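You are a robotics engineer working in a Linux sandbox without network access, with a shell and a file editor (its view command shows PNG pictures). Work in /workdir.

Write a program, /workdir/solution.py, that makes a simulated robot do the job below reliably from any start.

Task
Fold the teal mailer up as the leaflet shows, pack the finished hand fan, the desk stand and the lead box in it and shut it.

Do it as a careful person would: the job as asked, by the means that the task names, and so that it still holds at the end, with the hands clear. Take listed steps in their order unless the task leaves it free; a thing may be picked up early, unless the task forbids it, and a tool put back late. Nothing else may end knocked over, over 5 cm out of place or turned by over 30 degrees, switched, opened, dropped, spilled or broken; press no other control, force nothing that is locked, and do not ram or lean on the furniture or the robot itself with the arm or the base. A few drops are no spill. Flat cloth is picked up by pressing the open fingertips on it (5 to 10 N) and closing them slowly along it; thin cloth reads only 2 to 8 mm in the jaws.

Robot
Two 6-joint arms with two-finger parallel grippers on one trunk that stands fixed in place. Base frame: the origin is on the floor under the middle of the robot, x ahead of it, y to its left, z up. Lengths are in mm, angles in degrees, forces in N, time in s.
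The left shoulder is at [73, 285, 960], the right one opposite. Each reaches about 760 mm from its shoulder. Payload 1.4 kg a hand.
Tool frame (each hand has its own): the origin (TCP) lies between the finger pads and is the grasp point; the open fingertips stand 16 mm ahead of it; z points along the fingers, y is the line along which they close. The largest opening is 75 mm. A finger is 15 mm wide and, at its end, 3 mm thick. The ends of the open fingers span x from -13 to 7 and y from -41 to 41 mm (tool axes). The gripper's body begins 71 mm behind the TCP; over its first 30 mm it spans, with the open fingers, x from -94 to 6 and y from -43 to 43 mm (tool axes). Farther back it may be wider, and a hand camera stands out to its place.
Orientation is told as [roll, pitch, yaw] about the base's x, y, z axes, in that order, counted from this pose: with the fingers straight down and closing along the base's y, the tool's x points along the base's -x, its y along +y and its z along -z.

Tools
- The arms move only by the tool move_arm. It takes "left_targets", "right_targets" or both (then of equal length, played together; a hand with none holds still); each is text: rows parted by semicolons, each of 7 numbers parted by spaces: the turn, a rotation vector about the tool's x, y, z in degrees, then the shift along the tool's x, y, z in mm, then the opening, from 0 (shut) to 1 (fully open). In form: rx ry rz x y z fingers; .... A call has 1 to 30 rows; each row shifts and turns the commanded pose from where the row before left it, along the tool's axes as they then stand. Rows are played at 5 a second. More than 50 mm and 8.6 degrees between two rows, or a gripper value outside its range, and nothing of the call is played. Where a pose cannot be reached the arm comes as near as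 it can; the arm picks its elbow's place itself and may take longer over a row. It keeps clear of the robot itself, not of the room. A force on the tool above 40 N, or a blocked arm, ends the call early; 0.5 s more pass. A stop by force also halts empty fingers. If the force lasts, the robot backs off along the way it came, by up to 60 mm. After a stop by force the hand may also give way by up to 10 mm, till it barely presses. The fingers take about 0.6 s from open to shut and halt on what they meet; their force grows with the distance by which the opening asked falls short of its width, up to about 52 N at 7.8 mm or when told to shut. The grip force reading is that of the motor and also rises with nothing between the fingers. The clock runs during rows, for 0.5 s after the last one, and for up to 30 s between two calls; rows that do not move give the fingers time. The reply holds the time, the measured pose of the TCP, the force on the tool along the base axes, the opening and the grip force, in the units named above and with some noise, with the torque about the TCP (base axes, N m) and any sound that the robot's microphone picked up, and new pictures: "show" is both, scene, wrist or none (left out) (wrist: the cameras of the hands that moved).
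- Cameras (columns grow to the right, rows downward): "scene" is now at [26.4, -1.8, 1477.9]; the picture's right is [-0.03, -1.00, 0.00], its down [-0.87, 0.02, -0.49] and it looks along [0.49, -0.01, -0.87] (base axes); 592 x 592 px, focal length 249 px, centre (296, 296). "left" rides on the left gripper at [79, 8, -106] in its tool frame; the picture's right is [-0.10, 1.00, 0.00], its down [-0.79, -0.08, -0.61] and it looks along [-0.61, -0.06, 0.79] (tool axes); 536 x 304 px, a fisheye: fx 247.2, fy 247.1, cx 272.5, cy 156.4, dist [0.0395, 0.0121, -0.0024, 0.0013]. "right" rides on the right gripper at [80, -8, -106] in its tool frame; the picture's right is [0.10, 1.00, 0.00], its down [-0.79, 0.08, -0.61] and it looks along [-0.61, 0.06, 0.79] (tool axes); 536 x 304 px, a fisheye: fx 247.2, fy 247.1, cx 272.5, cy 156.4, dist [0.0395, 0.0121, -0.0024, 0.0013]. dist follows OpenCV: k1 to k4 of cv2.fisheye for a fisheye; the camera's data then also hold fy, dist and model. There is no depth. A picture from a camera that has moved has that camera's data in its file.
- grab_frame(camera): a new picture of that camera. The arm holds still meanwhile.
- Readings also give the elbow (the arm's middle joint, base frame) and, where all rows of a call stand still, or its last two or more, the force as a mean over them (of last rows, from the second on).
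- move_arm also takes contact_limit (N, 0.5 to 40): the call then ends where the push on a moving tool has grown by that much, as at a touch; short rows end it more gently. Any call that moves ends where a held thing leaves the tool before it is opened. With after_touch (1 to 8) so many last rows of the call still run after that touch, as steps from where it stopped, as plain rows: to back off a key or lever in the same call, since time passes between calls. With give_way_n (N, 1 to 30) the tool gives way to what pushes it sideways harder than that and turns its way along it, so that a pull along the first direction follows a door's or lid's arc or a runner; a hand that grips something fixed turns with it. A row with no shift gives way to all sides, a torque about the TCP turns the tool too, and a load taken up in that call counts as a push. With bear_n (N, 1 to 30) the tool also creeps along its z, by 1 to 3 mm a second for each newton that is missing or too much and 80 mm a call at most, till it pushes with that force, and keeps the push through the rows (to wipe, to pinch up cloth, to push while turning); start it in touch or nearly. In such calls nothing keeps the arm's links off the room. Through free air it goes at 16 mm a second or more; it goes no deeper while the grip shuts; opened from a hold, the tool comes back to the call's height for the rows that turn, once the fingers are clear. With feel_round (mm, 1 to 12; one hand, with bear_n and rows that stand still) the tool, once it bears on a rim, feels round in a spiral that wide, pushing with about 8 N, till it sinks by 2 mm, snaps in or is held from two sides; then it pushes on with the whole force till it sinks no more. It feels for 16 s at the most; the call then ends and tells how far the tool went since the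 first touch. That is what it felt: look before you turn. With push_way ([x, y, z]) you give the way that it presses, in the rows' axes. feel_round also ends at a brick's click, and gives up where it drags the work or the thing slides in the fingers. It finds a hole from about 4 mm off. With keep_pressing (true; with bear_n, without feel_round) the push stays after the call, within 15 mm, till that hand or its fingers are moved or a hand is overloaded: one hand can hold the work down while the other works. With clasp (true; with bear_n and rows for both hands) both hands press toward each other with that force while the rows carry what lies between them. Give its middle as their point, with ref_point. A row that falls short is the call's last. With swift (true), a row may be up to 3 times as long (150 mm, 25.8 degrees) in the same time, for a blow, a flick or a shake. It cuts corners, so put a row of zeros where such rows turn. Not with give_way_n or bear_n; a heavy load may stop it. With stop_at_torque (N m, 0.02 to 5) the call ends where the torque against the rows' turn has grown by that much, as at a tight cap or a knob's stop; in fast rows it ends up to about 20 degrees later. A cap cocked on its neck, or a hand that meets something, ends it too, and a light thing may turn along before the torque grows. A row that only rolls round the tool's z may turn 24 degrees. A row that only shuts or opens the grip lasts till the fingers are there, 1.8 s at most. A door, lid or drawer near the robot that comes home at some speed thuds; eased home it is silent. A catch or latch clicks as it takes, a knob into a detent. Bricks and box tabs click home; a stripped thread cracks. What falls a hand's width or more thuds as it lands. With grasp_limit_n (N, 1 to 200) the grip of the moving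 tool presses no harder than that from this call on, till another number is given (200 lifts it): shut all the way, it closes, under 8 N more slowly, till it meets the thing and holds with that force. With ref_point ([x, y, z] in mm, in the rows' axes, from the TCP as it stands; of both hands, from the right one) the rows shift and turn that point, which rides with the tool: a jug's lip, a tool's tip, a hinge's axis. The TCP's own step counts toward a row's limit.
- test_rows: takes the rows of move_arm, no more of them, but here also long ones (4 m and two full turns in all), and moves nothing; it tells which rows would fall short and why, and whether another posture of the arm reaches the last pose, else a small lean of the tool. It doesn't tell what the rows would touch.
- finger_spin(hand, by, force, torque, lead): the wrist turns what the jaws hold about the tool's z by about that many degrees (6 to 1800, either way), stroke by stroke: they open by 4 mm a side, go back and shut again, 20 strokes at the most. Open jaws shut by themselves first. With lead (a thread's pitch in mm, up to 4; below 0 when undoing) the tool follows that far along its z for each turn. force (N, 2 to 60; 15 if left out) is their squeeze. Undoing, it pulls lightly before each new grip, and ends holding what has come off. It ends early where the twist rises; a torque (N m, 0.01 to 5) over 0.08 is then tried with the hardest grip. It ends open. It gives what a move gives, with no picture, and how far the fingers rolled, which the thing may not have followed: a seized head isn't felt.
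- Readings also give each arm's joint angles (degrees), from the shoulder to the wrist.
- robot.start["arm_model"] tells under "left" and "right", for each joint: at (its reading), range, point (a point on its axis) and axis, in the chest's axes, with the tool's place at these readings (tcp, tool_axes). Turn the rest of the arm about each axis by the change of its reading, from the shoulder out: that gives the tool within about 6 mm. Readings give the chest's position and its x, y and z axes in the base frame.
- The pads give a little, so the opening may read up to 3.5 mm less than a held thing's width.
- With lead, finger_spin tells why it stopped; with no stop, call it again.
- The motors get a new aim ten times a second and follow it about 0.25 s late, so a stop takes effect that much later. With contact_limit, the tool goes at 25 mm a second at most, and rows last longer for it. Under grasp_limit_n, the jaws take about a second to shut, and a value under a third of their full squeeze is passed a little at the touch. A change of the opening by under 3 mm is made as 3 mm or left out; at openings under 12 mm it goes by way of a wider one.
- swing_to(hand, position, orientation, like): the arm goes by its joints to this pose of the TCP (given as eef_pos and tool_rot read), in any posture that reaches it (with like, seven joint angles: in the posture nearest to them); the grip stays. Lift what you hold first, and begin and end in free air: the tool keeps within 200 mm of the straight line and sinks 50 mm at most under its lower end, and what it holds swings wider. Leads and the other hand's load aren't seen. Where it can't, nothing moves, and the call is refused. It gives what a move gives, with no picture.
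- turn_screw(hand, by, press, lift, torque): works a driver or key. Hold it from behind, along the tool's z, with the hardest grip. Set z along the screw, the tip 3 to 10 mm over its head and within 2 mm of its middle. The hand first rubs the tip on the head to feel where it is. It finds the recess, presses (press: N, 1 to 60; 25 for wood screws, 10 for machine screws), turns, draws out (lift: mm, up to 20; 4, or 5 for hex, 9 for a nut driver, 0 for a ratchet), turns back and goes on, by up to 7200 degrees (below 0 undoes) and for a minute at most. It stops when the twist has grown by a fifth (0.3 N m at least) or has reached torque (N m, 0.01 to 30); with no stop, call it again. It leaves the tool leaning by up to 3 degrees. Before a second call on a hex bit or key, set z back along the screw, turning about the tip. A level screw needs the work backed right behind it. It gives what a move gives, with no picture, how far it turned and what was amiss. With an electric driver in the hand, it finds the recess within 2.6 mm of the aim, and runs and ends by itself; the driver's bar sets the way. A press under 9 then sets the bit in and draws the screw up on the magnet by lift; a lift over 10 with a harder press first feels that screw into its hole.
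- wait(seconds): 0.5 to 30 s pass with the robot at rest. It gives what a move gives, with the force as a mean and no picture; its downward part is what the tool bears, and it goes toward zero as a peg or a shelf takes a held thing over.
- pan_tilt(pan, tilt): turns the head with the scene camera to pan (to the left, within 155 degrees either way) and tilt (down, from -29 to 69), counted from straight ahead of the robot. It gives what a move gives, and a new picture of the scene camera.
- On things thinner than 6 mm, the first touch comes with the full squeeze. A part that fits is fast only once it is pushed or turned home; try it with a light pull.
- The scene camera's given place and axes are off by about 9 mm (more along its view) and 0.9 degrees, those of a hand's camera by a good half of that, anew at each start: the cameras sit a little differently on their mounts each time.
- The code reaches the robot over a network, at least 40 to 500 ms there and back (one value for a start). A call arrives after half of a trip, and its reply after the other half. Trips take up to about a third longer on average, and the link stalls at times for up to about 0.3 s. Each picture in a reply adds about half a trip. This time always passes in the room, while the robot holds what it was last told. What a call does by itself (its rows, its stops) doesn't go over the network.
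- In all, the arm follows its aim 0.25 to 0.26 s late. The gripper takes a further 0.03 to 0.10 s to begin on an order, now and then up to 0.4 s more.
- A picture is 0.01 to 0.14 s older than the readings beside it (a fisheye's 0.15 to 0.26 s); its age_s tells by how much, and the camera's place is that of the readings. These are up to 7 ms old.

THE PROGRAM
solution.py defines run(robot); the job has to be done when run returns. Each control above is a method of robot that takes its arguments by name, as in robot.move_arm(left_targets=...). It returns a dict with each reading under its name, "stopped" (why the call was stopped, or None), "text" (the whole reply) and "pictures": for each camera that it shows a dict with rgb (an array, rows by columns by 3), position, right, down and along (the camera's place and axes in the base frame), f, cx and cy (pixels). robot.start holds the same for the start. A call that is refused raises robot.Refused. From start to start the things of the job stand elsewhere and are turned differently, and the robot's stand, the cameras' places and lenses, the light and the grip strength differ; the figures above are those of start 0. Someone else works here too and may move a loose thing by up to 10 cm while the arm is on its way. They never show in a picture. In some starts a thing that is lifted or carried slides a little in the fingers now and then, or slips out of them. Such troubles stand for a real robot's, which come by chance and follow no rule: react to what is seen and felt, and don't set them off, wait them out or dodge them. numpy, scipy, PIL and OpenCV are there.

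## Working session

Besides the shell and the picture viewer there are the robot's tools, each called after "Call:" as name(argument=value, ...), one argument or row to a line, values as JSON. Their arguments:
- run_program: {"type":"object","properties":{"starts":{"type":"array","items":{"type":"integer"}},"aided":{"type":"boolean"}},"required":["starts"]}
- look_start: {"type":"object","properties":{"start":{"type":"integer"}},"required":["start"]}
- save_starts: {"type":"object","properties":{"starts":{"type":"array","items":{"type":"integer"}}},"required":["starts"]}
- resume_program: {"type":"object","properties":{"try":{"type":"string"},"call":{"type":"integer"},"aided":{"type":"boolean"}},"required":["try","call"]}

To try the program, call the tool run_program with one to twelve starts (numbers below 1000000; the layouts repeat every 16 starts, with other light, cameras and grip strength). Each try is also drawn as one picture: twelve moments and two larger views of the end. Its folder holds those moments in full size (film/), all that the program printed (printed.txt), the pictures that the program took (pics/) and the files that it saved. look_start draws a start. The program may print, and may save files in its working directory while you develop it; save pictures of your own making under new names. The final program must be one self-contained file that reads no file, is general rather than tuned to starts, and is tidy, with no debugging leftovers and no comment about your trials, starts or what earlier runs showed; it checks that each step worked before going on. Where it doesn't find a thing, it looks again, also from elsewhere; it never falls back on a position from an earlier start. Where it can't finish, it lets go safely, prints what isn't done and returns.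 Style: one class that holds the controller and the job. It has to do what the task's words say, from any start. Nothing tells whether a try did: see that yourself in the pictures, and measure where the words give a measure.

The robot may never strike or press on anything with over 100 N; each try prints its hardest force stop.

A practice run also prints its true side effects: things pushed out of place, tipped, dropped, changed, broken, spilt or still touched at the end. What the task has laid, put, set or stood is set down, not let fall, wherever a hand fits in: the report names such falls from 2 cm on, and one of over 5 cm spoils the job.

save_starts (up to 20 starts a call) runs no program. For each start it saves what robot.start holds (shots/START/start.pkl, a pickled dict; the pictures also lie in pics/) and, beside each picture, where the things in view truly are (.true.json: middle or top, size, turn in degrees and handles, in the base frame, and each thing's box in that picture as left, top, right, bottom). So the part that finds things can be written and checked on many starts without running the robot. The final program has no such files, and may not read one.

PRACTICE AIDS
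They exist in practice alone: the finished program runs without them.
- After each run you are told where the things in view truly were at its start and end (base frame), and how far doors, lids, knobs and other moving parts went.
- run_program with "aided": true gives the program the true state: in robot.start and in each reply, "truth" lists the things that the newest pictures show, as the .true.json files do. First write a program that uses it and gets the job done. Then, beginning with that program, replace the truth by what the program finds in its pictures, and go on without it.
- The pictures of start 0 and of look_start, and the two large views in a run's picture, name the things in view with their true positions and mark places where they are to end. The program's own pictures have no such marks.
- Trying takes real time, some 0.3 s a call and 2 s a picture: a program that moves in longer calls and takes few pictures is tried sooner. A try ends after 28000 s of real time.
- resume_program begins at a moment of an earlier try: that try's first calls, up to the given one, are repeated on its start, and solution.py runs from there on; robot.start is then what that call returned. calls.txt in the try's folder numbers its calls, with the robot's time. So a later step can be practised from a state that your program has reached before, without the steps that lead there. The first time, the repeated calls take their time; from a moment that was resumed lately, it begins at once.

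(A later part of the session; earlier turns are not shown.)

View /workdir/view/p104.png

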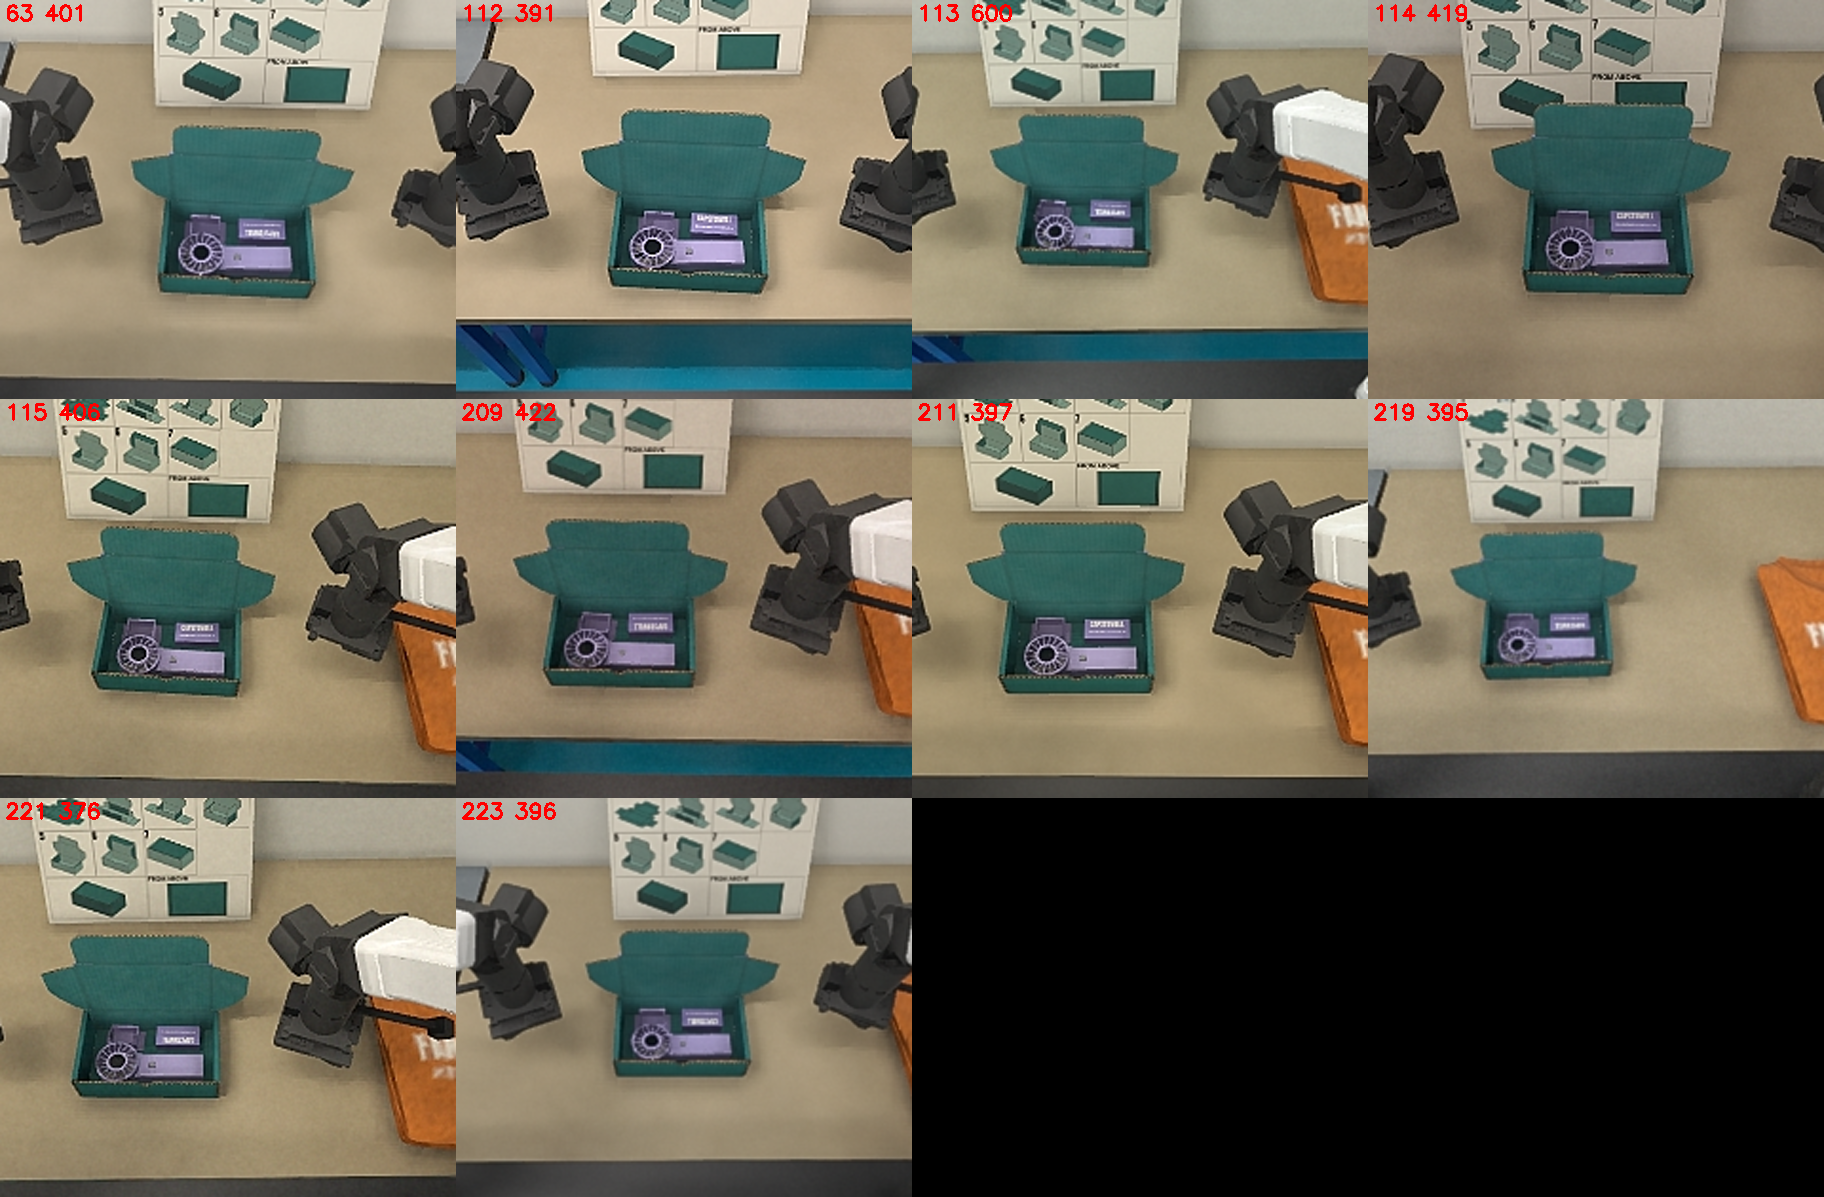

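View /workdir/runs/104_start112/film.png

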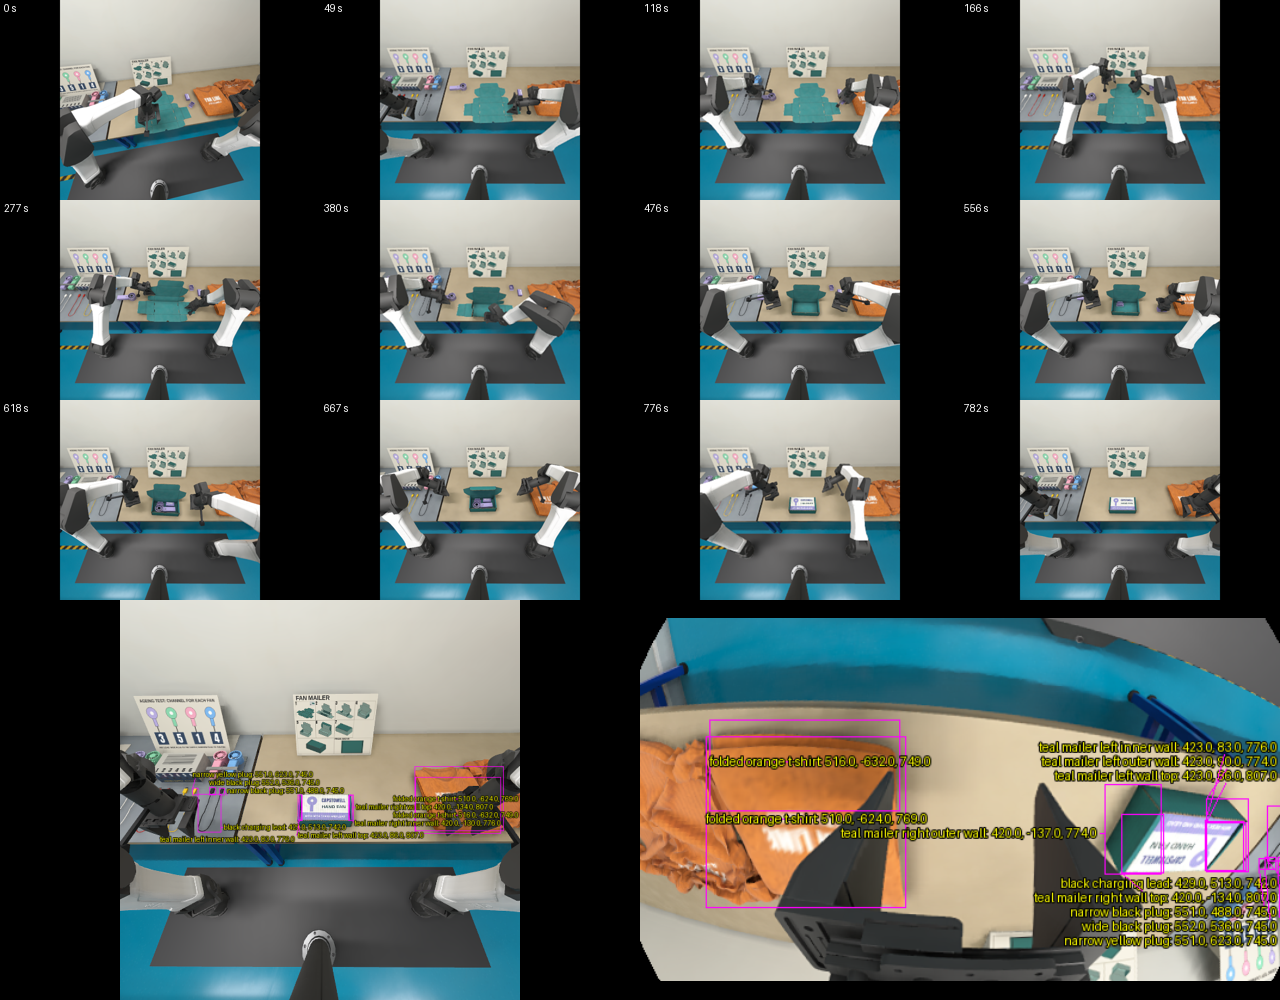

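View /workdir/runs/104_start208/film.png

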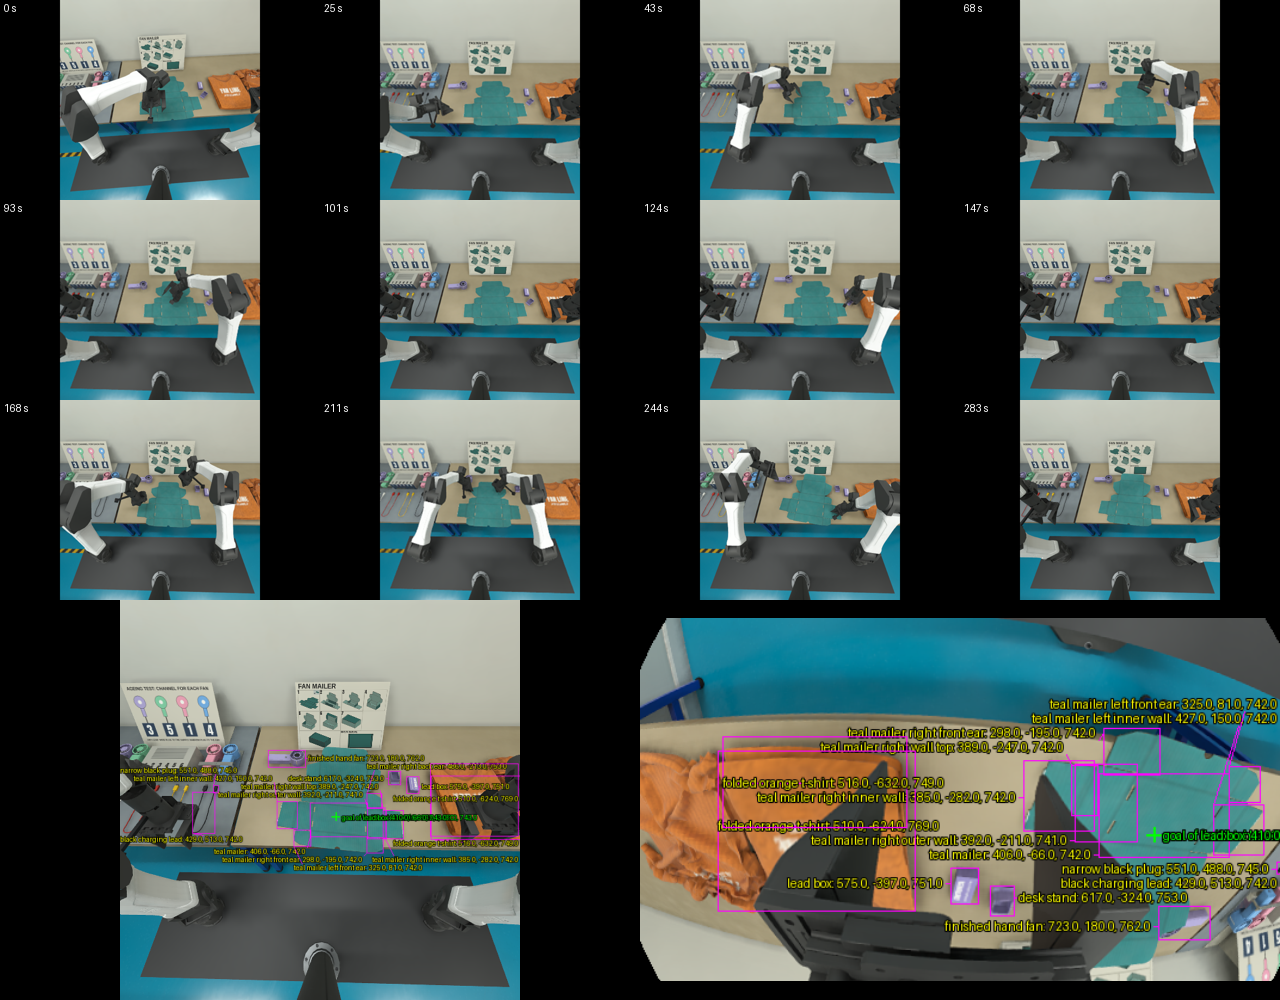

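```bash
cd /workdir; ls . dev | head -150; cat dev/mk.py | head -80; sed -n 326,560p solution.py
```

```text
.:
__pycache__
dev
dev_079
dev_083
dev_084
dev_085
dev_089
dev_092
dev_099
dev_103
dev_bak_073
pics
runs
shots
solution.py
solution_103.py
start0
view

dev:
all.py
base.py
cal.py
cal2.py
cal3.py
cal4.py
cal5.py
cal6.py
cal7.py
cl.py
clr.py
col.py
ctl.py
dbg.py
e1.py
e10.py
e11.py
e12.py
e13.py
e14.py
e15.py
e16.py
e17.py
e18.py
e19.py
e2.py
e20.py
e21.py
e22.py
e22_ok.py
e3.py
e30.py
e31.py
e4.py
e40.py
e5.py
e50.py
e6.py
e60.py
e61.py
e7.py
e8.py
e9.py
ends.py
f.sh
final.py
fit0.py
fit1.py
fitf.py
fitk.py
fitk2.py
fitk3.py
fits.pkl
g0.py
g1.py
g2.py
g3.py
g4.py
g5.py
g6.py
g7.py
geo.py
jq.py
kin.py
layouts.pkl
lg.sh
mar.py
mk.py
mk.sh
mock.py
off.py
offs.pkl
old_g2_a.txt
old_g2_b.txt
ov.py
peek.py
plan.py
res.sh
retry.sh
rr.py
sheet.py
short.py
sights
sim.py
sub.py
summ.py
t.py
t2.py
t3.py
t4.py
t5.py
t6.py
t7.py
t8.py
t9.py
t_ik.py
tips.py
tk.py
tp.py
tr.py
tr2.py
tr3.py
tv.py
vis.py
#!/usr/bin/env python3
# mk.py exp.py [run_dir call]  -> builds a development solution.py
import sys,pickle,base64,glob
src=''.join(open(f).read() for f in sorted(glob.glob('/workdir/dev/g[0-8].py')))+open('/workdir/dev/dbg.py').read()+'\n'+open('/workdir/dev/'+sys.argv[1]).read()
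if len(sys.argv)>2:
    run=sorted(glob.glob(f'/workdir/runs/{sys.argv[2]}*'))[0]
    sn=pickle.load(open(run+'/rec.pkl','rb'))['snaps']; n=int(sys.argv[3]) if len(sys.argv)>3 else max(sn)
    src+='\nSTATE=%r\n'%base64.b64encode(sn[n]).decode(); print(run.split('/')[-1],'call',n)
open('/workdir/solution.py','w').write(src); compile(src,'s','exec')
    return x, (now * known * share).sum() / (now.sum() + 1), (np.abs(now - share) * known)[near].sum() / (now.sum() + 1)


class MailerJob:
    def __init__(self, robot):
        self.robot = robot
        self.reading = robot.start
        self.command = {hand: self.read_pose(hand) for hand in HANDS}
        self.goal = dict(self.command)
        self.opening = {hand: min(1.0, self.reading[hand + '_opening'] / 75) for hand in HANDS}
        self.heading = {hand: np.zeros(6) for hand in HANDS}
        self.push = {hand: np.zeros(3) for hand in HANDS}
        self.trim = {hand: np.zeros(6) for hand in HANDS}
        self.error = {hand: np.zeros(16) for hand in HANDS}
        self.origin, self.yaw, self.angles = vec(350, 0, TABLE), 0.0, {}
        self.places, self.awkward, self.cramped, self.table_colour = {}, set(), set(), {}
        self.head = self.other_teal = self.free = self.work = self.far = self.first = None
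        self.held = self.grip = self.carried = self.seat = None
        self.clicks, self.tabs_home = 0, {}

    # ------------------------------------------------------------------ the arms

    def call(self, control, **arguments):
        reply = getattr(self.robot, control)(**arguments)
        if 'left_eef_pos' in reply:
            self.reading = reply
        self.clicks += reply['text'].count('click')
        return reply

    def read_pose(self, hand):
        angles = Rotation.from_euler('xyz', self.reading[hand + '_tool_rot'], degrees=True)
        return vec(*self.reading[hand + '_eef_pos']), angles.as_matrix() @ DOWN

    def read_joints(self, hand):
        q = inverse(hand, *self.read_pose(hand))
        return np.delete(vec(*self.reading[hand + '_joint angles']), 2) if q is None else q

    @staticmethod
    def weight_torque(hand, q):
        """The torque that a kilogram at the hand's middle puts on each joint."""
        _, R, J = forward(hand, q)
        return -9.81 * (J[2] + np.cross(J[3:].T, R @ vec(-0.04, 0, -0.11))[:, 2])

    def trail(self, hand, q):
        """By how much friction holds each joint back from its command."""
        return (FRICTION[0] + FRICTION[1] * np.abs(self.weight_torque(hand, q))) * self.heading[hand]

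    def misreading(self, hand, q, error, lag):
        """By how much the joints truly stand off their readings."""
        return error[:6] + SAG * self.weight_torque(hand, q) - PLAY * lag

    def true_pose(self, hand, q, error, lag):
        """Where the TCP is at these readings; the error holds the joints' offsets and the shoulder's."""
        p, R, _ = forward(hand, q + self.misreading(hand, q, error, lag))
        tilt = turn(Y, error[9])
        return CHEST + tilt @ (p - CHEST) + error[6:9], tilt @ R

    def pose(self, hand):
        q = self.read_joints(hand)
        return self.true_pose(hand, q, self.error[hand], self.trail(hand, q))

    def joints_for(self, hand, p, R):
        """The readings at which the TCP truly has this pose."""
        error, tilt = self.error[hand], turn(Y, -self.error[hand][9])
        q = inverse(hand, *within_reach(hand, CHEST + tilt @ (p - error[6:9] - CHEST), tilt @ R))
        return q - self.misreading(hand, q, error, self.trail(hand, q))

    def swing(self, hand, p, R):
        """Go to a pose through free air, which also makes the commanded pose known."""
        self.heading[hand] = np.sign(self.joints_for(hand, p, R) - self.read_joints(hand))
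        q = self.joints_for(hand, p, R)
        self.command[hand] = forward(hand, q + self.trail(hand, q))[:2]
        angles = Rotation.from_matrix(self.command[hand][1] @ DOWN).as_euler('xyz', degrees=True)
        self.call('swing_to', hand=hand, position=self.command[hand][0].tolist(), orientation=angles.tolist(),
                  like=np.insert(q, 2, 0).tolist())
        self.goal[hand], self.push[hand], self.trim[hand] = (p, R), np.zeros(3), np.zeros(6)

    def move(self, left=None, right=None, step=25.0, insist=True, **options):
        """Take one hand or both through waypoints (place, axes, opening, force on the work).

        What a waypoint leaves out stays as it is.  Each joint is led by what friction and the
        force will hold it back.  Where a touch on the table stops a hand on its course, it goes on once.
        """
        ways = {}
        for hand, way in (('left', left), ('right', right)):
            if way is not None:
                ways[hand] = [(*self.goal[hand], self.opening[hand], self.push[hand])]
                for point in way:
                    point = (*point, None, None, None, None)[:4]
                    ways[hand].append(tuple(old if new is None else new for old, new in zip(ways[hand][-1], point)))
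        rows, heads_for = {hand: [] for hand in ways}, []
        for i in range(1, max(map(len, ways.values()))):
            legs = {hand: (way[min(i, len(way)) - 1], way[min(i, len(way) - 1)]) for hand, way in ways.items()}
            lengths = [apart(a, b) + (2.5 * np.linalg.norm(b[3] - a[3]), 0) for a, b in legs.values()]
            count = max(1, math.ceil(np.max(np.divide(lengths, (step, 6.5))) - 1e-6))
            heads_for += [i] * count
            for hand, (a, b) in legs.items():
                rows[hand] += [(*between(a, b, t), b[2], a[3] + t * (b[3] - a[3]))
                               for t in np.linspace(0, 1, count + 1)[1:]]
        for hand, way in ways.items():
            if apart(way[0], way[-1])[0] > 45:
                self.trim[hand] = np.zeros(6)
            if not way[1][3].any():
                self.goal[hand] = self.pose(hand)
        done = 0
        while done < len(heads_for):
            aims = {hand: [self.aim(hand, *row) for row in rows[hand][done:done + 24]] for hand in ways}
            reply, played = self.play(aims, **options)
            done += played
            if reply['stopped'] and (self.carried or 'left the tool' not in reply['stopped']):
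                break
        if (insist and 'at 40 N' in (reply['stopped'] or '')
                and all(apart(self.pose(hand), rows[hand][done - 1])[0] < 30 for hand in ways)):
            rest = {hand: way[min(heads_for[done - 1], len(way) - 1):] for hand, way in ways.items()}
            return self.move(**rest, step=step, insist=False, **options)
        return reply

    def aim(self, hand, p, R, opening, push):
        """The pose to command so that the hand comes to (p, R) and pushes with this force."""
        change = self.joints_for(hand, p, R) - self.joints_for(hand, *self.goal[hand])
        self.heading[hand] = np.clip(self.heading[hand] + change / 0.15, -1, 1)
        q = self.joints_for(hand, p, R)
        arm = forward(hand, q)[2].T @ np.vstack([np.eye(3), np.cross(R[:, 2] * 0.016, np.eye(3)).T])
        self.goal[hand], self.opening[hand], self.push[hand] = (p, R), opening, push
        q = q + self.trail(hand, q) + arm @ push / STIFFNESS + self.trim[hand]
        p, R, _ = forward(hand, np.clip(q, JOINT_RANGE[:, 0] + 1, JOINT_RANGE[:, 1] - 1))
        return p - X * min(0, off_trunk(p, R)), R, opening

    def play(self, aims, **options):
        """Send commanded poses as rows, dividing those that are too long; also tells how many were played."""
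        paths, numbers = {hand: [self.command[hand]] for hand in aims}, []
        for number, poses in enumerate(zip(*aims.values()), 1):
            legs = [(path, path[-1], pose) for path, pose in zip(paths.values(), poses)]
            parts = math.ceil(max(1, *((apart(a, b) / (48, 8.4)).max() for _, a, b in legs)))
            numbers += [number] * parts
            for path, a, b in legs:
                path += [(*between(a, b, (k + 1) / parts), b[2]) for k in range(parts)]
        for first in range(0, len(numbers), 30):
            last = min(first + 30, len(numbers))
            reply = self.call('move_arm', **{hand + '_targets': as_rows(path[first:last + 1])
                                             for hand, path in paths.items()},
                              **options)
            short = re.findall(r'(left|right) hand out of reach.*?\(row (\d+):.*?short by ([\d.]+) mm and ([\d.]+)',
                               reply['text'])
            ended = re.findall(r'stopped in row (\d+)', reply['text']) or [row for _, row, _, _ in short]
            last = min([last] + [first + max(int(row), 1) for row in ended])
            for hand, path in paths.items():
                self.command[hand] = path[last][:2]
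            for hand, _, *missing in short:
                row = apart(paths[hand][last - 1], paths[hand][last]) * (1, 3)
                share = vec(*missing) * (1, 3) @ row / (row @ row + 1e-6)
                self.command[hand] = between(paths[hand][last], paths[hand][last - 1], min(share, 1))
                self.goal[hand] = self.pose(hand)
            if reply['stopped']:
                self.resume(aims)
            if reply['stopped'] or short:
                break
        return reply, numbers[last - 1]

    def resume(self, moved):
        """After a stop, the robot commands the measured poses; a hand that holds the work presses again."""
        self.command = {hand: self.read_pose(hand) for hand in HANDS}
        for hand in HANDS:
            if hand in moved:
                self.goal[hand] = self.pose(hand)
                self.push[hand], self.trim[hand], self.heading[hand] = np.zeros(3), np.zeros(6), np.zeros(6)
            elif self.push[hand].any():
                push = self.push[hand]
                self.play({hand: [self.aim(hand, *self.goal[hand], self.opening[hand], push * t)
                                  for t in (0.3, 0.7, 1)]})

    def settle(self, *hands, within=1.5, tries=3, most=2.0):
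        """Take out what is left of the joints' lag; a wrist joint is led by so many degrees at the most."""
        for _ in range(tries):
            late = [hand for hand in hands if apart(self.pose(hand), self.goal[hand])[0] > within]
            if not late:
                return
            for hand in late:
                lag = self.joints_for(hand, *self.goal[hand]) - self.read_joints(hand)
                far = np.abs(lag) > vec(0.08, 0.08, 0.1, 0.2, 0.2, 0.4)
                onward = far & (lag * self.heading[hand] > 0.9 * np.abs(lag))
                limit = vec(2, 2, 2, most, most, most)
                self.trim[hand] = np.clip(self.trim[hand] + np.where(onward, lag, 0), -limit, limit)
                self.heading[hand] = np.where(far, np.sign(lag), self.heading[hand])
            self.move(**{hand: [()] for hand in late})

    # ------------------------------------------------------------------ frames

    def axes(self):
        return turn(Z, self.yaw)

    def to_base(self, point):
        return self.origin + np.asarray(point, float) @ self.axes().T

    def to_box(self, point):
        return (point - self.origin) @ self.axes()

    def at(self, point, R, opening=None, push=(0, 0, 0), spot=(0, 0, 16)):
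        """The waypoint that puts a spot of the tool at a point of the box frame."""
        R = self.axes() @ R
        return self.to_base(point) - R @ vec(*spot), R, opening, self.axes() @ vec(*push)

    def where(self, hand, spot=(0, 0, 16)):
        p, R = self.pose(hand)
        return self.to_box(p + R @ vec(*spot))

    # ------------------------------------------------------------------ the cameras

    def shot(self, camera, reply=None):
        """A picture, with the camera's calibrated place and axes added to it."""
        if camera != 'scene':
            self.call('wait', seconds=0.5)                   # a hand's picture is older than its readings
        reply = reply or self.call('grab_frame', camera=camera)
        picture = dict(reply['pictures'][camera], name=camera)
        picture['teal'], picture['bright'], picture['blue'] = colours(picture)
        place, axes = vec(*picture['position']), camera_axes(picture)
        if camera == 'scene':
            picture['view'] = self.head or (place, axes)
        else:
            (p, R), q = self.read_pose(camera), self.read_joints(camera)
            told = None if self.push[camera].any() else inverse(camera, *self.command[camera])
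            picture['lag'] = self.trail(camera, q) if told is None else np.clip(told - q, -2.4, 2.4)
            picture['joints'], picture['mount'] = q, (R.T @ (place - p), R.T @ axes)
            picture['view'] = self.hand_view(picture, self.error[camera])
        if camera in self.table_colour:
            self.classify(picture)
        return picture

    def hand_view(self, picture, error):
        p, R = self.true_pose(picture['name'], picture['joints'], error, picture['lag'])
        return p + R @ (picture['mount'][0] + error[10:13]), R @ from_rotvec(error[13:]) @ picture['mount'][1]

    def find_blank(self, picture):
        """Place the flat blank by laying its shape over the teal on the table."""
        teal = self.ground_map(picture, (picture['teal'] > 0.12) & (picture['blue'] < 0.09))
```

```bash
cd /workdir; sed -n 556,1025p solution.py
```

```text
        return p + R @ (picture['mount'][0] + error[10:13]), R @ from_rotvec(error[13:]) @ picture['mount'][1]

    def find_blank(self, picture):
        """Place the flat blank by laying its shape over the teal on the table."""
        teal = self.ground_map(picture, (picture['teal'] > 0.12) & (picture['blue'] < 0.09))
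        score, self.origin, self.yaw = best_match(teal, folded({}), range(-70, 71, 2))
        return score > 0.7

    def fit_blank(self, picture):
        """The camera's place and axes in the box frame, from the flat blank's outline.

        Also gives the weight matrix of that estimate; None where too little of the outline shows.
        """
        points, ways = along_polygon(np.c_[BLANK, np.full(len(BLANK), CARD)], 6)
        outward = np.cross(Z, ways)
        place, axes = self.to_box(picture['view'][0]), self.axes().T @ picture['view'][1]
        spread = vec(20, 20, 20, 5, 5, 5) if picture['name'] != 'scene' else vec(15, 15, 15, 2, 2, 2)

        def pixels(x, p):
            return project(picture, place + x[:3], from_rotvec(x[3:]) @ axes, p)

        x = np.zeros(6)
        for reach in (30, 25, 20, 12, 8, 5, 4, 3) if picture['name'] != 'scene' else (8, 5, 3, 3):
            uv = pixels(x, points)
            normal = (pixels(x, points + ways) - uv)[:, ::-1] * vec(1, -1)
            normal /= np.linalg.norm(normal, axis=1)[:, None]
            normal *= np.sign(np.sum(normal * (pixels(x, points + outward) - uv), 1))[:, None]
            s = np.arange(-reach - 3, reach + 3.1, 0.5)
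            line = uv[:, None] + s[None, :, None] * normal[:, None]
            teal, bright = sample(picture['teal'], line), sample(picture['bright'], line)
            border = (teal[:, :-12] > 0.13) & (teal[:, 12:] < 0.04) & (bright[:, 12:] > 0.9 * bright[:, :-12])
            drop = np.nan_to_num(np.where(border, teal[:, 4:-8] - teal[:, 8:-4], 0))
            drop *= np.exp(-0.5 * (s[6:-6] / reach) ** 2)
            good = drop.max(1) > 0.03
            if good.sum() < 40:
                return None
            first = drop.argmax(1)[good]
            across = np.take_along_axis(teal[good], first[:, None] + np.arange(13), 1)
            share = np.clip((across - across[:, -1:]) / (across[:, :1] - across[:, -1:]), 0, 1).sum(1)
            found = uv[good] + (s[first] + 0.5 * share - 0.25)[:, None] * normal[good]
            prior = (reach / 3 / spread) ** 2
            for _ in range(4):
                miss = np.array([np.sum((pixels(x + 0.01 * d, points[good]) - found) * normal[good], 1)
                                 for d in np.vstack([np.zeros(6), np.eye(6)])])
                slope, weight = (miss[1:] - miss[0]) / 0.01, 1 / (1 + (4 * miss[0] / reach) ** 2)
                information = (slope * weight) @ slope.T + np.diag(prior)
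                x = x - np.linalg.solve(information, slope @ (weight * miss[0]) + prior * x)
        if np.median(np.abs(miss[0])) > 0.8:
            return None
        return place + x[:3], from_rotvec(x[3:]) @ axes, information

    @staticmethod
    def find_fingertips(pictures):
        """The pixels of the two open fingertips: the ends of what is dark in all of the pictures."""
        green = np.percentile([p['rgb'][..., 1] for p in pictures], 70, axis=0).astype(np.float32)
        green = cv2.resize(cv2.GaussianBlur(green, (0, 0), 0.6), None, fx=4, fy=4, interpolation=cv2.INTER_CUBIC)
        tips = []
        for sign in (-1, 1):
            u, v = np.round(4 * project(pictures[0], *pictures[0]['mount'], vec(7, 39 * sign, 16))).astype(int)
            window = green[v - 100:v + 200, u - 130:u + 130]
            dark = window < (np.percentile(window, 3) + np.percentile(window, 65)) / 2
            _, labels = cv2.connectedComponents(dark.astype(np.uint8))
            finger = np.bincount(labels[-1][labels[-1] > 0], minlength=1).argmax()
            rows, columns = np.nonzero((labels == finger) & dark)
            if not len(rows) or rows.min() == 0:
                return None
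            tips.append(vec(columns[rows < rows.min() + 6].mean() + 0.5 + u - 130, rows.min() + v - 100) / 4)
        return np.array(tips)

    def solve_calibration(self, sights, tips):
        """Fit both arms' misreadings, their cameras' mounts and the blank's place to the sights."""
        spread = vec(0.7, 0.4, 0.4, 3, 1.6, 1.8, 1.6, 1.6, 1.6, 0.35, 4, 4.5, 5, 0.5, 0.4, 0.4)
        usual = vec(0, 0.16, 0.06, 0.96, 0, 0, -0.7, 0, -1.4, -1, 0, 0, 0, 0, 0, 0)
        scatter, weights = vec(0.05, 0.07, 0.06, 0.35, 0.22, 0.25), []
        for picture, fit in sights:
            loose = np.diag(vec(7, 7, 8, 0.7, 0.7, 0.7) ** 2)
            if picture['name'] != 'scene':
                tcp, _, J = forward(picture['name'], picture['joints'])
                lever = np.cross(J[3:].T, (picture['view'][0] - tcp) / 1000).T
                J = np.vstack([self.axes().T @ (J[:3] + lever) * 17.45, self.axes().T @ J[3:]]) * scatter
                loose = J @ J.T + np.diag(vec(0.4, 0.4, 0.4, 0.05, 0.05, 0.05) ** 2)
            weights.append(np.linalg.cholesky(np.linalg.inv(np.linalg.inv(fit[2]) + loose)).T)

        def misses(x):
            errors = {'left': x[:16], 'right': x[16:32]}
            origin, axes = vec(x[32], x[33], TABLE), turn(Z, x[34])
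            out = []
            for (picture, fit), weight in zip(sights, weights):
                hand = picture['name']
                place, view = picture['view'] if hand == 'scene' else self.hand_view(picture, errors[hand])
                out.append(weight @ np.r_[(place - origin) @ axes - fit[0], to_rotvec(axes.T @ view @ fit[1].T)])
            for hand, error in errors.items():
                home = forward(hand, inverse(hand, vec(350, 320 * SIDE[hand], 850), DOWN))[2][:3] * 17.45
                out.append((error - usual + np.r_[np.zeros(6), home @ error[:6], np.zeros(7)]) / spread)
                if tips[hand] is not None:
                    picture = next(p for p, _ in sights if p['name'] == hand)
                    place, view = picture['mount'][0] + error[10:13], from_rotvec(error[13:]) @ picture['mount'][1]
                    pixels = project(picture, place, view, np.array([[7, -39, 16], [7, 39, 16]]))
                    out.append((pixels - tips[hand]).ravel() / 0.5)
            return np.concatenate(out)

        x = np.r_[self.error['left'], self.error['right'], self.origin[:2], self.yaw]
        for stage in range(4):
            miss = misses(x)
            slope = np.array([misses(x + 0.01 * d) - miss for d in np.eye(len(x))]) / 0.01
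            trust = 1 / (1 + (miss / 4) ** 2) if stage else 1
            x = x - np.linalg.solve((slope * trust) @ slope.T, slope @ (trust * miss))
        self.error = {'left': x[:16], 'right': x[16:32]}
        self.origin, self.yaw = vec(x[32], x[33], TABLE), x[34]

    @staticmethod
    def round_blank(picture, fit):
        """The colours of the table just outside the flat blank."""
        points, ways = along_polygon(np.c_[BLANK, np.zeros(len(BLANK))], 10)
        pixels = project(picture, *fit[:2], points + 22 * np.cross(Z, ways))
        found = np.nan_to_num([sample(layer.astype(float), pixels) for layer in np.moveaxis(picture['rgb'], -1, 0)]).T
        return found[(found[:, 0] > 1.05 * found[:, 2]) & (found[:, 0] > 70)]

    def park(self, *hands):
        self.move(**{hand: [(vec(240, 430 * SIDE[hand], 960), DOWN, 1.0, np.zeros(3))] for hand in hands}, step=45)

    def view_poses(self, hand, count=8):
        """Poses, as unlike each other as can be, from which a hand's camera sees most of the flat blank."""
        picture, mirror, poses = self.shot(hand), vec(1, SIDE[hand], 1), []
        outline = self.to_base(along_polygon(np.c_[BLANK, np.zeros(len(BLANK))], 12)[0])
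        for x, y, *lean in itertools.product((350, 440, 530), (40, 220), (0, 30, 60), (-15, 10, 35), (-30, 20, 70)):
            R = leaning(*lean) * mirror * mirror[:, None]
            p = vec(x, y, TABLE + 125) * mirror
            pixels = project(picture, p + R @ picture['mount'][0], R @ picture['mount'][1], outline)
            if (slack(hand, p, R) > 12 and ((p + HAND_CORNERS @ R.T).min(0) > (215, -999, TABLE + 80)).all()
                    and ((pixels > 10) & (pixels < (526, 294))).all(1).mean() > 0.5):
                poses.append((inverse(hand, p, R) * (2, 2, 1.5, 1, 1, 0.6), p, R))
        chosen = poses[len(poses) // 2:][:1]
        while len(chosen) < min(count, len(poses)):
            chosen.append(max(poses, key=lambda pose: min(np.linalg.norm(pose[0] - other[0]) for other in chosen)))
        return [pose[1:] for pose in sorted(chosen, key=lambda pose: pose[0][5])]

    def sight_blank(self):
        """A scene picture that shows the flat blank, and the camera's place as it follows from the blank's outline."""
        self.head = None
        for pan, tilt in ((0, 58), (0, 66), (20, 55), (-20, 55)):
            picture = self.shot('scene', self.call('pan_tilt', pan=pan, tilt=tilt))
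            fit = self.find_blank(picture) and self.fit_blank(picture)
            if fit:
                return picture, fit
        raise RuntimeError('the mailer was not found')

    def calibrate(self):
        """Use the flat blank as the target that calibrates the arms and all three cameras.

        Tells whether it has lain still meanwhile.
        """
        sights, tips = [self.sight_blank()], {}
        for hand in HANDS:
            pictures = []
            for p, R in self.view_poses(hand):
                self.travel(hand, (p, R, 1.0), (p, R), step=45)
                pictures.append(self.shot(hand))
            self.rise(hand)
            self.park(hand)
            tips[hand] = self.find_fingertips(pictures)
            fits = [(picture, fit) for picture in pictures for fit in [self.fit_blank(picture)] if fit]
            if len(fits) < 2:
                return False
            sights += fits
        self.solve_calibration(sights, tips)
        self.head = self.to_base(sights[0][1][0]), self.axes() @ sights[0][1][1]
        self.goal = {hand: self.pose(hand) for hand in HANDS}
        for camera in ('scene', *HANDS):
            found = [self.round_blank(*sight) for sight in sights if sight[0]['name'] == camera]
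            self.table_colour[camera] = np.median(np.vstack(found), 0)
        again = self.fit_blank(self.shot('scene'))
        return bool(again) and apart(again, sights[0][1])[0] < 14

    # ------------------------------------------------------------------ hand poses in the box frame

    def way(self, hand, point, lean, opening=None, push=(0, 0, 0), spot=TIP):
        """A waypoint that is told as for the left hand, and mirrored for the right one.

        The lean is (outward, toward the robot, camera turned outward); the spot of the tool
        comes to the point.
        """
        mirror = vec(1, SIDE[hand], 1)
        R = lean if np.ndim(lean) == 2 else leaning(*lean)
        return self.at(mirror * point, R * mirror * mirror[:, None], opening, mirror * push, mirror * spot)

    def go(self, hand, *points, **options):
        return self.move(**{hand: [self.way(hand, *point) for point in points]}, **options)

    def hold(self, hand, point, lean, force=11):
        """Press the box's floor down with the shut fingertips."""
        x, y = point
        self.go(hand, ((x, y + 40, 100), lean, 0), step=40)
        if not self.angles:
            self.locate()
        self.land(hand, (x, y, 3), lean, 0, TIP)
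        self.go(hand, ((x, y, 3), lean, 0, (0, 0, -force)), step=6)
        self.held = hand, (x, y), lean, force

    def let_go(self):
        hand, (x, y), lean, _ = self.held
        self.go(hand, ((x, y, 3), lean), ((x, y + 40, 100), lean), step=35)
        self.held = None

    def land(self, hand, point, lean, opening, spot, force=4):
        """Bring a spot of the tool down on what lies at a point, slowly at the end."""
        point, free = vec(*point), (0, 0, 0)
        self.go(hand, (point + 28 * Z, lean, opening, free, spot), step=22)
        self.go(hand, (point + 11 * Z, lean, opening, free, spot), step=9)
        self.go(hand, (point, lean, opening, (0, 0, -force), spot), step=3.5)

    def pry_wing(self, hand, lean, force):
        """Bend a flat wing by a fingertip that presses on its cut edge, so that it stays a little off the table."""
        def way(a, push, beyond=0.0):
            return vec(206, 101.7, 0) + (56.3 + beyond) * vec(0, cosd(a), sind(a)), lean, 1, push, OUTER_TIP

        self.land(hand, way(0, 0, 8)[0], lean, 1, OUTER_TIP, 1.5)
        self.go(hand, way(0, -2.5 * Z, 5), way(0, -force * Y - 2.5 * Z), step=4)
        self.go(hand, *[way(a, -force * (1 - a / 90) * Y + Z * min(a / 8, 1.5))
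                        for a in np.linspace(0, 26, 9)[1:]], step=4)
        self.call('wait', seconds=1)
        self.go(hand, way(22, -0.4 * force * Y), way(18, (0, 0, 0), 14), step=6)
        self.go(hand, ((206, 170, 58), lean, 1, (0, 0, 0), OUTER_TIP))

    def scoop_wing(self, hand, lean):
        """Get the outer finger under a wing and raise it between the two."""
        def way(a, push, radius):
            return vec(206, 101.7, 0) + radius * vec(0, cosd(a), sind(a)), lean, 0.4, push, (0, 15, 16)

        self.land(hand, way(0, 0, 65)[0], lean, 0.4, (0, 15, 16), 1.5)
        self.go(hand, way(0, -2 * Z, 59), way(0, -5 * Y - 2 * Z, 54), step=4)
        self.go(hand, *[way(a, (a / 14 - 5) * Y + Z * min(a / 8, 1.5), 54 - a / 4.5)
                        for a in np.linspace(0, 48, 9)[1:]], step=4)

    def carry(self, x, y, yaw, grip):
        """Slide the mailer to a place with both hands, which are on it at the given waypoints."""
        def spots():
            return np.array([self.to_base(self.where(hand))[:2] for hand in HANDS])

        first, start = spots(), np.r_[self.origin[:2], self.yaw]
        aim = now = start
        for _ in range(3):
            rest = vec(x, y, yaw) - now
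            if np.linalg.norm(rest * (1, 1, 3)) < 6:
                break
            ways = {hand: [] for hand in HANDS}
            for *place, self.yaw in np.linspace(aim, aim + rest, 2 + int(abs(rest[2]) / 6))[1:]:
                self.origin = vec(*place, TABLE)
                for hand in HANDS:
                    p, R, opening, push = grip(hand)
                    drag = p - (ways[hand] or [self.goal[hand]])[-1][0]
                    ways[hand].append((p, R, opening, push + 3.5 * drag / (np.linalg.norm(drag) + 2)))
            self.move(**ways, step=10)
            aim, last = aim + rest, spots()
            spin = np.angle(complex(*(last[1] - last[0])) / complex(*(first[1] - first[0])), deg=True)
            now = np.r_[last.mean(0) + turn(Z, spin)[:2, :2] @ (start[:2] - first.mean(0)), start[2] + spin]
        self.origin, self.yaw = vec(*now[:2], TABLE), now[2]
        self.move(**{hand: [grip(hand)] for hand in HANDS}, step=10)

    def both(self, *points, **options):
        return self.move(**{hand: [self.way(hand, *point) for point in points] for hand in HANDS}, **options)

    def slide_box(self, x, y, yaw):
        """Slide the mailer over the table under the shut fingertips of both hands."""
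        def way(hand, out, height, force=0):
            lean = turn(Z, -SIDE[hand] * self.yaw) @ leaning(20, 5, 78)
            return self.way(hand, (along[hand], 150 + out, height), lean, 0, -force * Z)

        def both(*points, step):
            self.move(**{hand: [way(hand, *point) for point in points] for hand in HANDS}, step=step)

        most = -15 if self.angles.get('back') else 105
        along = {hand: np.clip(305 - self.to_base((0, 150 * SIDE[hand], 0))[0], -15, most) for hand in HANDS}
        both((50, 110), step=40)
        self.locate()
        both((0, 32), step=22)
        both((0, 15), step=9)
        both((0, 3, 5), step=3.5)
        self.carry(x, y, yaw, lambda hand: way(hand, 0, 3, 5))
        both((0, 3), (50, 110), step=25)
        self.locate()

    def place_box(self, place):
        """Slide the mailer till it lies at a place, a little askew: raising the lid will draw it round."""
        yaw = -3 * SIDE[self.first]
        for _ in range(3):
            if np.linalg.norm(self.origin - place) < 14 and abs(self.yaw - yaw) < 4:
                return
            self.slide_box(*place[:2], yaw)

    def relax(self, hand):
        """Take the hand's present pose as its goal, so that it no longer pulls."""
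        self.move(**{hand: [(*self.pose(hand), None, np.zeros(3))]})

    @staticmethod
    def on_wing(wall, wing, twist, opening=0.0, push=(0, 0, 0), back=0.0, lid=0.0, lag=0.0, farther=0.0):
        """The waypoint of a hand that has the lid by a wing, at these angles of back wall and wing.

        The hand may lag behind the lid's turn, and hold it farther from its crease than is usual.
        """
        R = turn(Z, -twist) @ turn(X, -90) @ DOWN
        point = vec(np.interp(twist, (0, 21), (73, 56)) + farther, 101.7, 0)
        point = point + turn(X, wing) @ ((36 if twist < -5 else 26) * Y - back * R[:, 2])
        T = turn(Y, -wall - lid)
        return (vec(64 + 65 * cosd(wall), 0, 1.5 + 65 * sind(wall)) + T @ point,
                turn(Y, lag) @ T @ turn(X, wing) @ R, opening, push, (0, 0, 4))

    @staticmethod
    def on_front_wall(wall, opening=0.0, push=(0, 0, 0), back=0.0, tilt=0.0, flat=0.0):
        """The waypoint of a hand that has the front wall, with the floor tilted up about the back wall's crease."""
        R = turn(Y, tilt + wall - 90) @ leaning(33, 0, 90)
        point = vec(64, 0, 1.5) + turn(Y, tilt) @ (vec(-128, 68, 0)
                                                   + 44 * vec(-cosd(wall - flat), 0, sind(wall - flat)))
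        return point - back * R[:, 2], R, opening, push, (0, 0, 4)

    def pinch(self, point, *hands, widest=6):
        """Shut the fingers at a waypoint, and tell whether card is between them."""
        self.move(**{hand: [self.way(hand, *point)] * 4 for hand in hands}, grasp_limit_n=200)
        if min(self.reading[hand + '_grasp_force'] for hand in hands) < 15:
            self.call('wait', seconds=1)
        return all(1 < self.reading[hand + '_opening'] < widest for hand in hands)

    def take_wing(self, hand):
        """Pry up one of the lid's wings and pinch it."""
        way = self.on_wing
        self.hold(OTHER[hand], (190, 70), (25, 15, 60))
        twist = np.interp(self.origin[0], (315, 385), (-12, -20))
        steep = way(0, 73, twist)[1]
        for force in (10.5, 0, 12, 0, 9, 13):
            self.go(hand, ((197, 170, 70), steep, 1, (0, 0, 0), OUTER_TIP), step=40)
            if force:
                self.pry_wing(hand, steep, force)
            self.scoop_wing(hand, steep)
            self.go(hand, way(0, 58, twist, 0.2, back=14), way(0, 58, twist, 0.2), step=6)
            if self.pinch(way(0, 58, twist), hand):
                self.let_go()
                return twist
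            self.go(hand, way(0, 58, twist, 0.4, back=40), step=15)
            self.locate()
        raise RuntimeError('the wing was missed')

    def lift_lid(self, hand, twist):
        """Raise lid and back wall so far that the wing can be taken anew, with the hand turned for the rest."""
        way = self.on_wing
        self.go(hand, *[way(a, np.interp(a, (20, 45, 65), (58, 45, 32)), twist,
                            push=min(a / 25, 2 + a / 60) * vec(-sind(a), 0, cosd(a)))
                        for a in np.linspace(5, 64, 12)], step=12)
        self.call('wait', seconds=3)
        self.go(hand, way(45, 33, twist), way(27, 33, twist),
                *[way(26, 33, twist, 0.4, back=back) for back in (0, 0, 55)], step=14)
        self.angles.update({'back': 21, 'lid': 3, hand + '_wing': 28})

    def pinch_wing(self, hand, twist):
        """Look how the raised lid stands, and pinch its wing."""
        def way(opening=0.0, back=0.0):
            wall, wing, lid = (self.angles[name] for name in ('back', hand + '_wing', 'lid'))
            return self.on_wing(wall, max(wing, 4), twist, opening, back=back, lid=lid)

        for _ in range(3):
            self.go(hand, ((110 - max(self.angles['back'] - 30, 0), 270, 165), (45, 10, 20), 0.6), step=35)
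            self.locate(back=8, lid=5, **{hand + '_wing': 8})
            self.go(hand, way(0.6, 60), step=35)
            self.go(hand, way(0.6), step=14)
            self.settle(hand, within=4, tries=2)
            if self.pinch(way(), hand):
                return
            self.go(hand, way(0.6), way(0.6), way(0.6, 60), step=14)
        raise RuntimeError('the wing was missed')

    def round_crease(self, hand):
        """The distance and the angle of a hand's pinch from the back wall's crease."""
        x, _, z = self.where(hand, (0, 0, 4)) - (64, 0, 1.5)
        return math.hypot(x, z), math.degrees(math.atan2(z, x))

    def bend_back_wall(self, hand, twist, far, back, kink):
        """Bend the back wall by the pinched wing, hold it there, and let it come back.

        The hand pushes along the arc only, and lags in its turn, so that the lid's crease stays straight;
        it lags by so much more as that crease is kinked.
        """
        def way(wall, force=0.0, down=0.0, lag=0.0):
            return self.on_wing(wall, np.interp(wall, (45, 65, 90, 150), (28, 18, 2, -12)), twist,
                                push=force * vec(-sind(wall), 0, cosd(wall)) - down * Z, lag=lag, farther=farther)

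        radius, start = self.round_crease(hand)
        farther = np.clip(radius - 65 - np.interp(twist, (0, 21), (73, 56)), -10, 10)
        extra, walls = 0.0, np.arange(far, start + 4, -6)[::-1]
        for part in np.array_split(walls, math.ceil(len(walls) / 4)):
            self.go(hand, *[way(a, np.interp(a, (25, 60, 90), (1.5, 4, 5)) + extra,
                                np.interp(a, (70, 100, 125, 155), (0, 1.5, 1.5, 6)),
                                np.interp(a, (40, 100), (0, 10)) + kink) for a in part], step=12)
            extra = np.clip(extra + 0.4 * (part[-1] - self.round_crease(hand)[1]), -2, 5)
        if far > 120:
            self.go(hand, way(far + 3, 7.5 + max(extra, 0) / 2, 7, 10 + kink), step=8)
        self.call('wait', seconds=6 if far > 120 else 3)
        self.go(hand, *[way(a, max(a - 100, 0) / 15, 1.0, max(a - 90, 0) / 8)
                        for a in np.linspace(far - 10, back, 5)], step=18)
        self.angles.update({'back': back - 4, 'lid': 4, hand + '_wing': 0 if far > 120 else 20})

    def hold_floor(self, hand):
        self.hold(hand, (4, 166), (23, 18, -50), 15)

    def raise_back_wall(self, hand):
        """Bend the back wall half way up, so that the mailer can lie farther from the robot for the rest."""
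        twist = self.take_wing(hand)
        self.hold_floor(OTHER[hand])
        self.lift_lid(hand, twist)
        twist = np.interp(self.origin[0], (315, 385), (14, 2))
        self.pinch_wing(hand, twist)
        self.bend_back_wall(hand, twist, 90, 48, max(self.angles['lid'] - 5, 0))
        self.go(hand, *[self.on_wing(48, 26, twist, 0.5, back=back) for back in (0, 0, 60)], step=16)
        self.locate(back=10, lid=5, **{hand + '_wing': 10})
        if self.origin[0] < self.work[0] - 22 or abs(self.yaw) > 8:
            self.let_go()
            self.place_box(self.work)
            self.hold_floor(OTHER[hand])
        self.pinch_wing(hand, 21)

    def overbend_back_wall(self, hand):
        """Bend the back wall so far that it springs back to about upright; the hand keeps the wing.

        Where the lid's crease has given way instead, the next bend takes that out, and a last one evens the lid.
        """
        for far in (158, 162, 162, 162):
            kink = max(self.angles['lid'] - 5, 0)
            self.bend_back_wall(hand, 21, far, 90, kink)
            self.locate(back=15, lid=15)
            if self.angles['back'] > 74 and self.angles['lid'] < 16:
                if kink > 18:
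                    self.bend_back_wall(hand, 21, 135, 90, -12)
                return
        raise RuntimeError('the back wall does not stay up')

    def note_grip(self, hand, hinged=True):
        """Note how the hand lies on the front wall, or on a fixed wall, while the floor is on the table."""
        p, R = self.pose(hand)
        R = self.axes().T @ R
        normal = R[:, 1] * np.sign(R[0, 1])
        T = turn(Y, math.degrees(math.atan2(normal[0], normal[2]))) if hinged else np.eye(3)
        self.grip = hand, T.T @ (self.to_box(p) - FRONT_CREASE), T.T @ R, hinged

    def follow_grip(self):
        """Tell the mailer's place from the hand that holds it."""
        hand, p, R, _ = self.grip
        place, axes = self.pose(hand)
        across = axes @ R.T @ Y
        self.yaw = math.degrees(math.atan2(-across[0], across[1]))
        self.origin = (place - axes @ R.T @ p - self.axes() @ FRONT_CREASE) * (1, 1, 0) + TABLE * Z

    def steady(self, wall=88, down=8, heel=0):
        """The waypoint of the hand that holds the mailer; heel lifts the left side."""
        _, p, R, hinged = self.grip
        T, H, edge = turn(Y, wall * hinged), turn(X, heel), vec(0, -113 * np.sign(heel), 0)
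        return self.at(edge + H @ (FRONT_CREASE + T @ p - edge), H @ T @ R, 0, -down * Z, (0, 0, 0))

    def steer(self, *points, **options):
        return self.move(**{self.grip[0]: points}, **options)

    def shift_box(self, x, y):
        """Slide the mailer to a place by its front wall, square to the robot."""
        self.steer(self.steady(down=2), step=10)
        self.origin, self.yaw = vec(x, y, TABLE), 0.0
        self.steer(self.steady(down=2), self.steady(), step=14)
        self.locate()
        self.note_grip(self.grip[0], self.grip[3])
        self.steer(self.steady())

    def raise_front_wall(self, hand):
        """Tip the mailer back by its lid, take the front wall, set the floor down and bend the wall past upright."""
        other, way = OTHER[hand], self.on_front_wall
```

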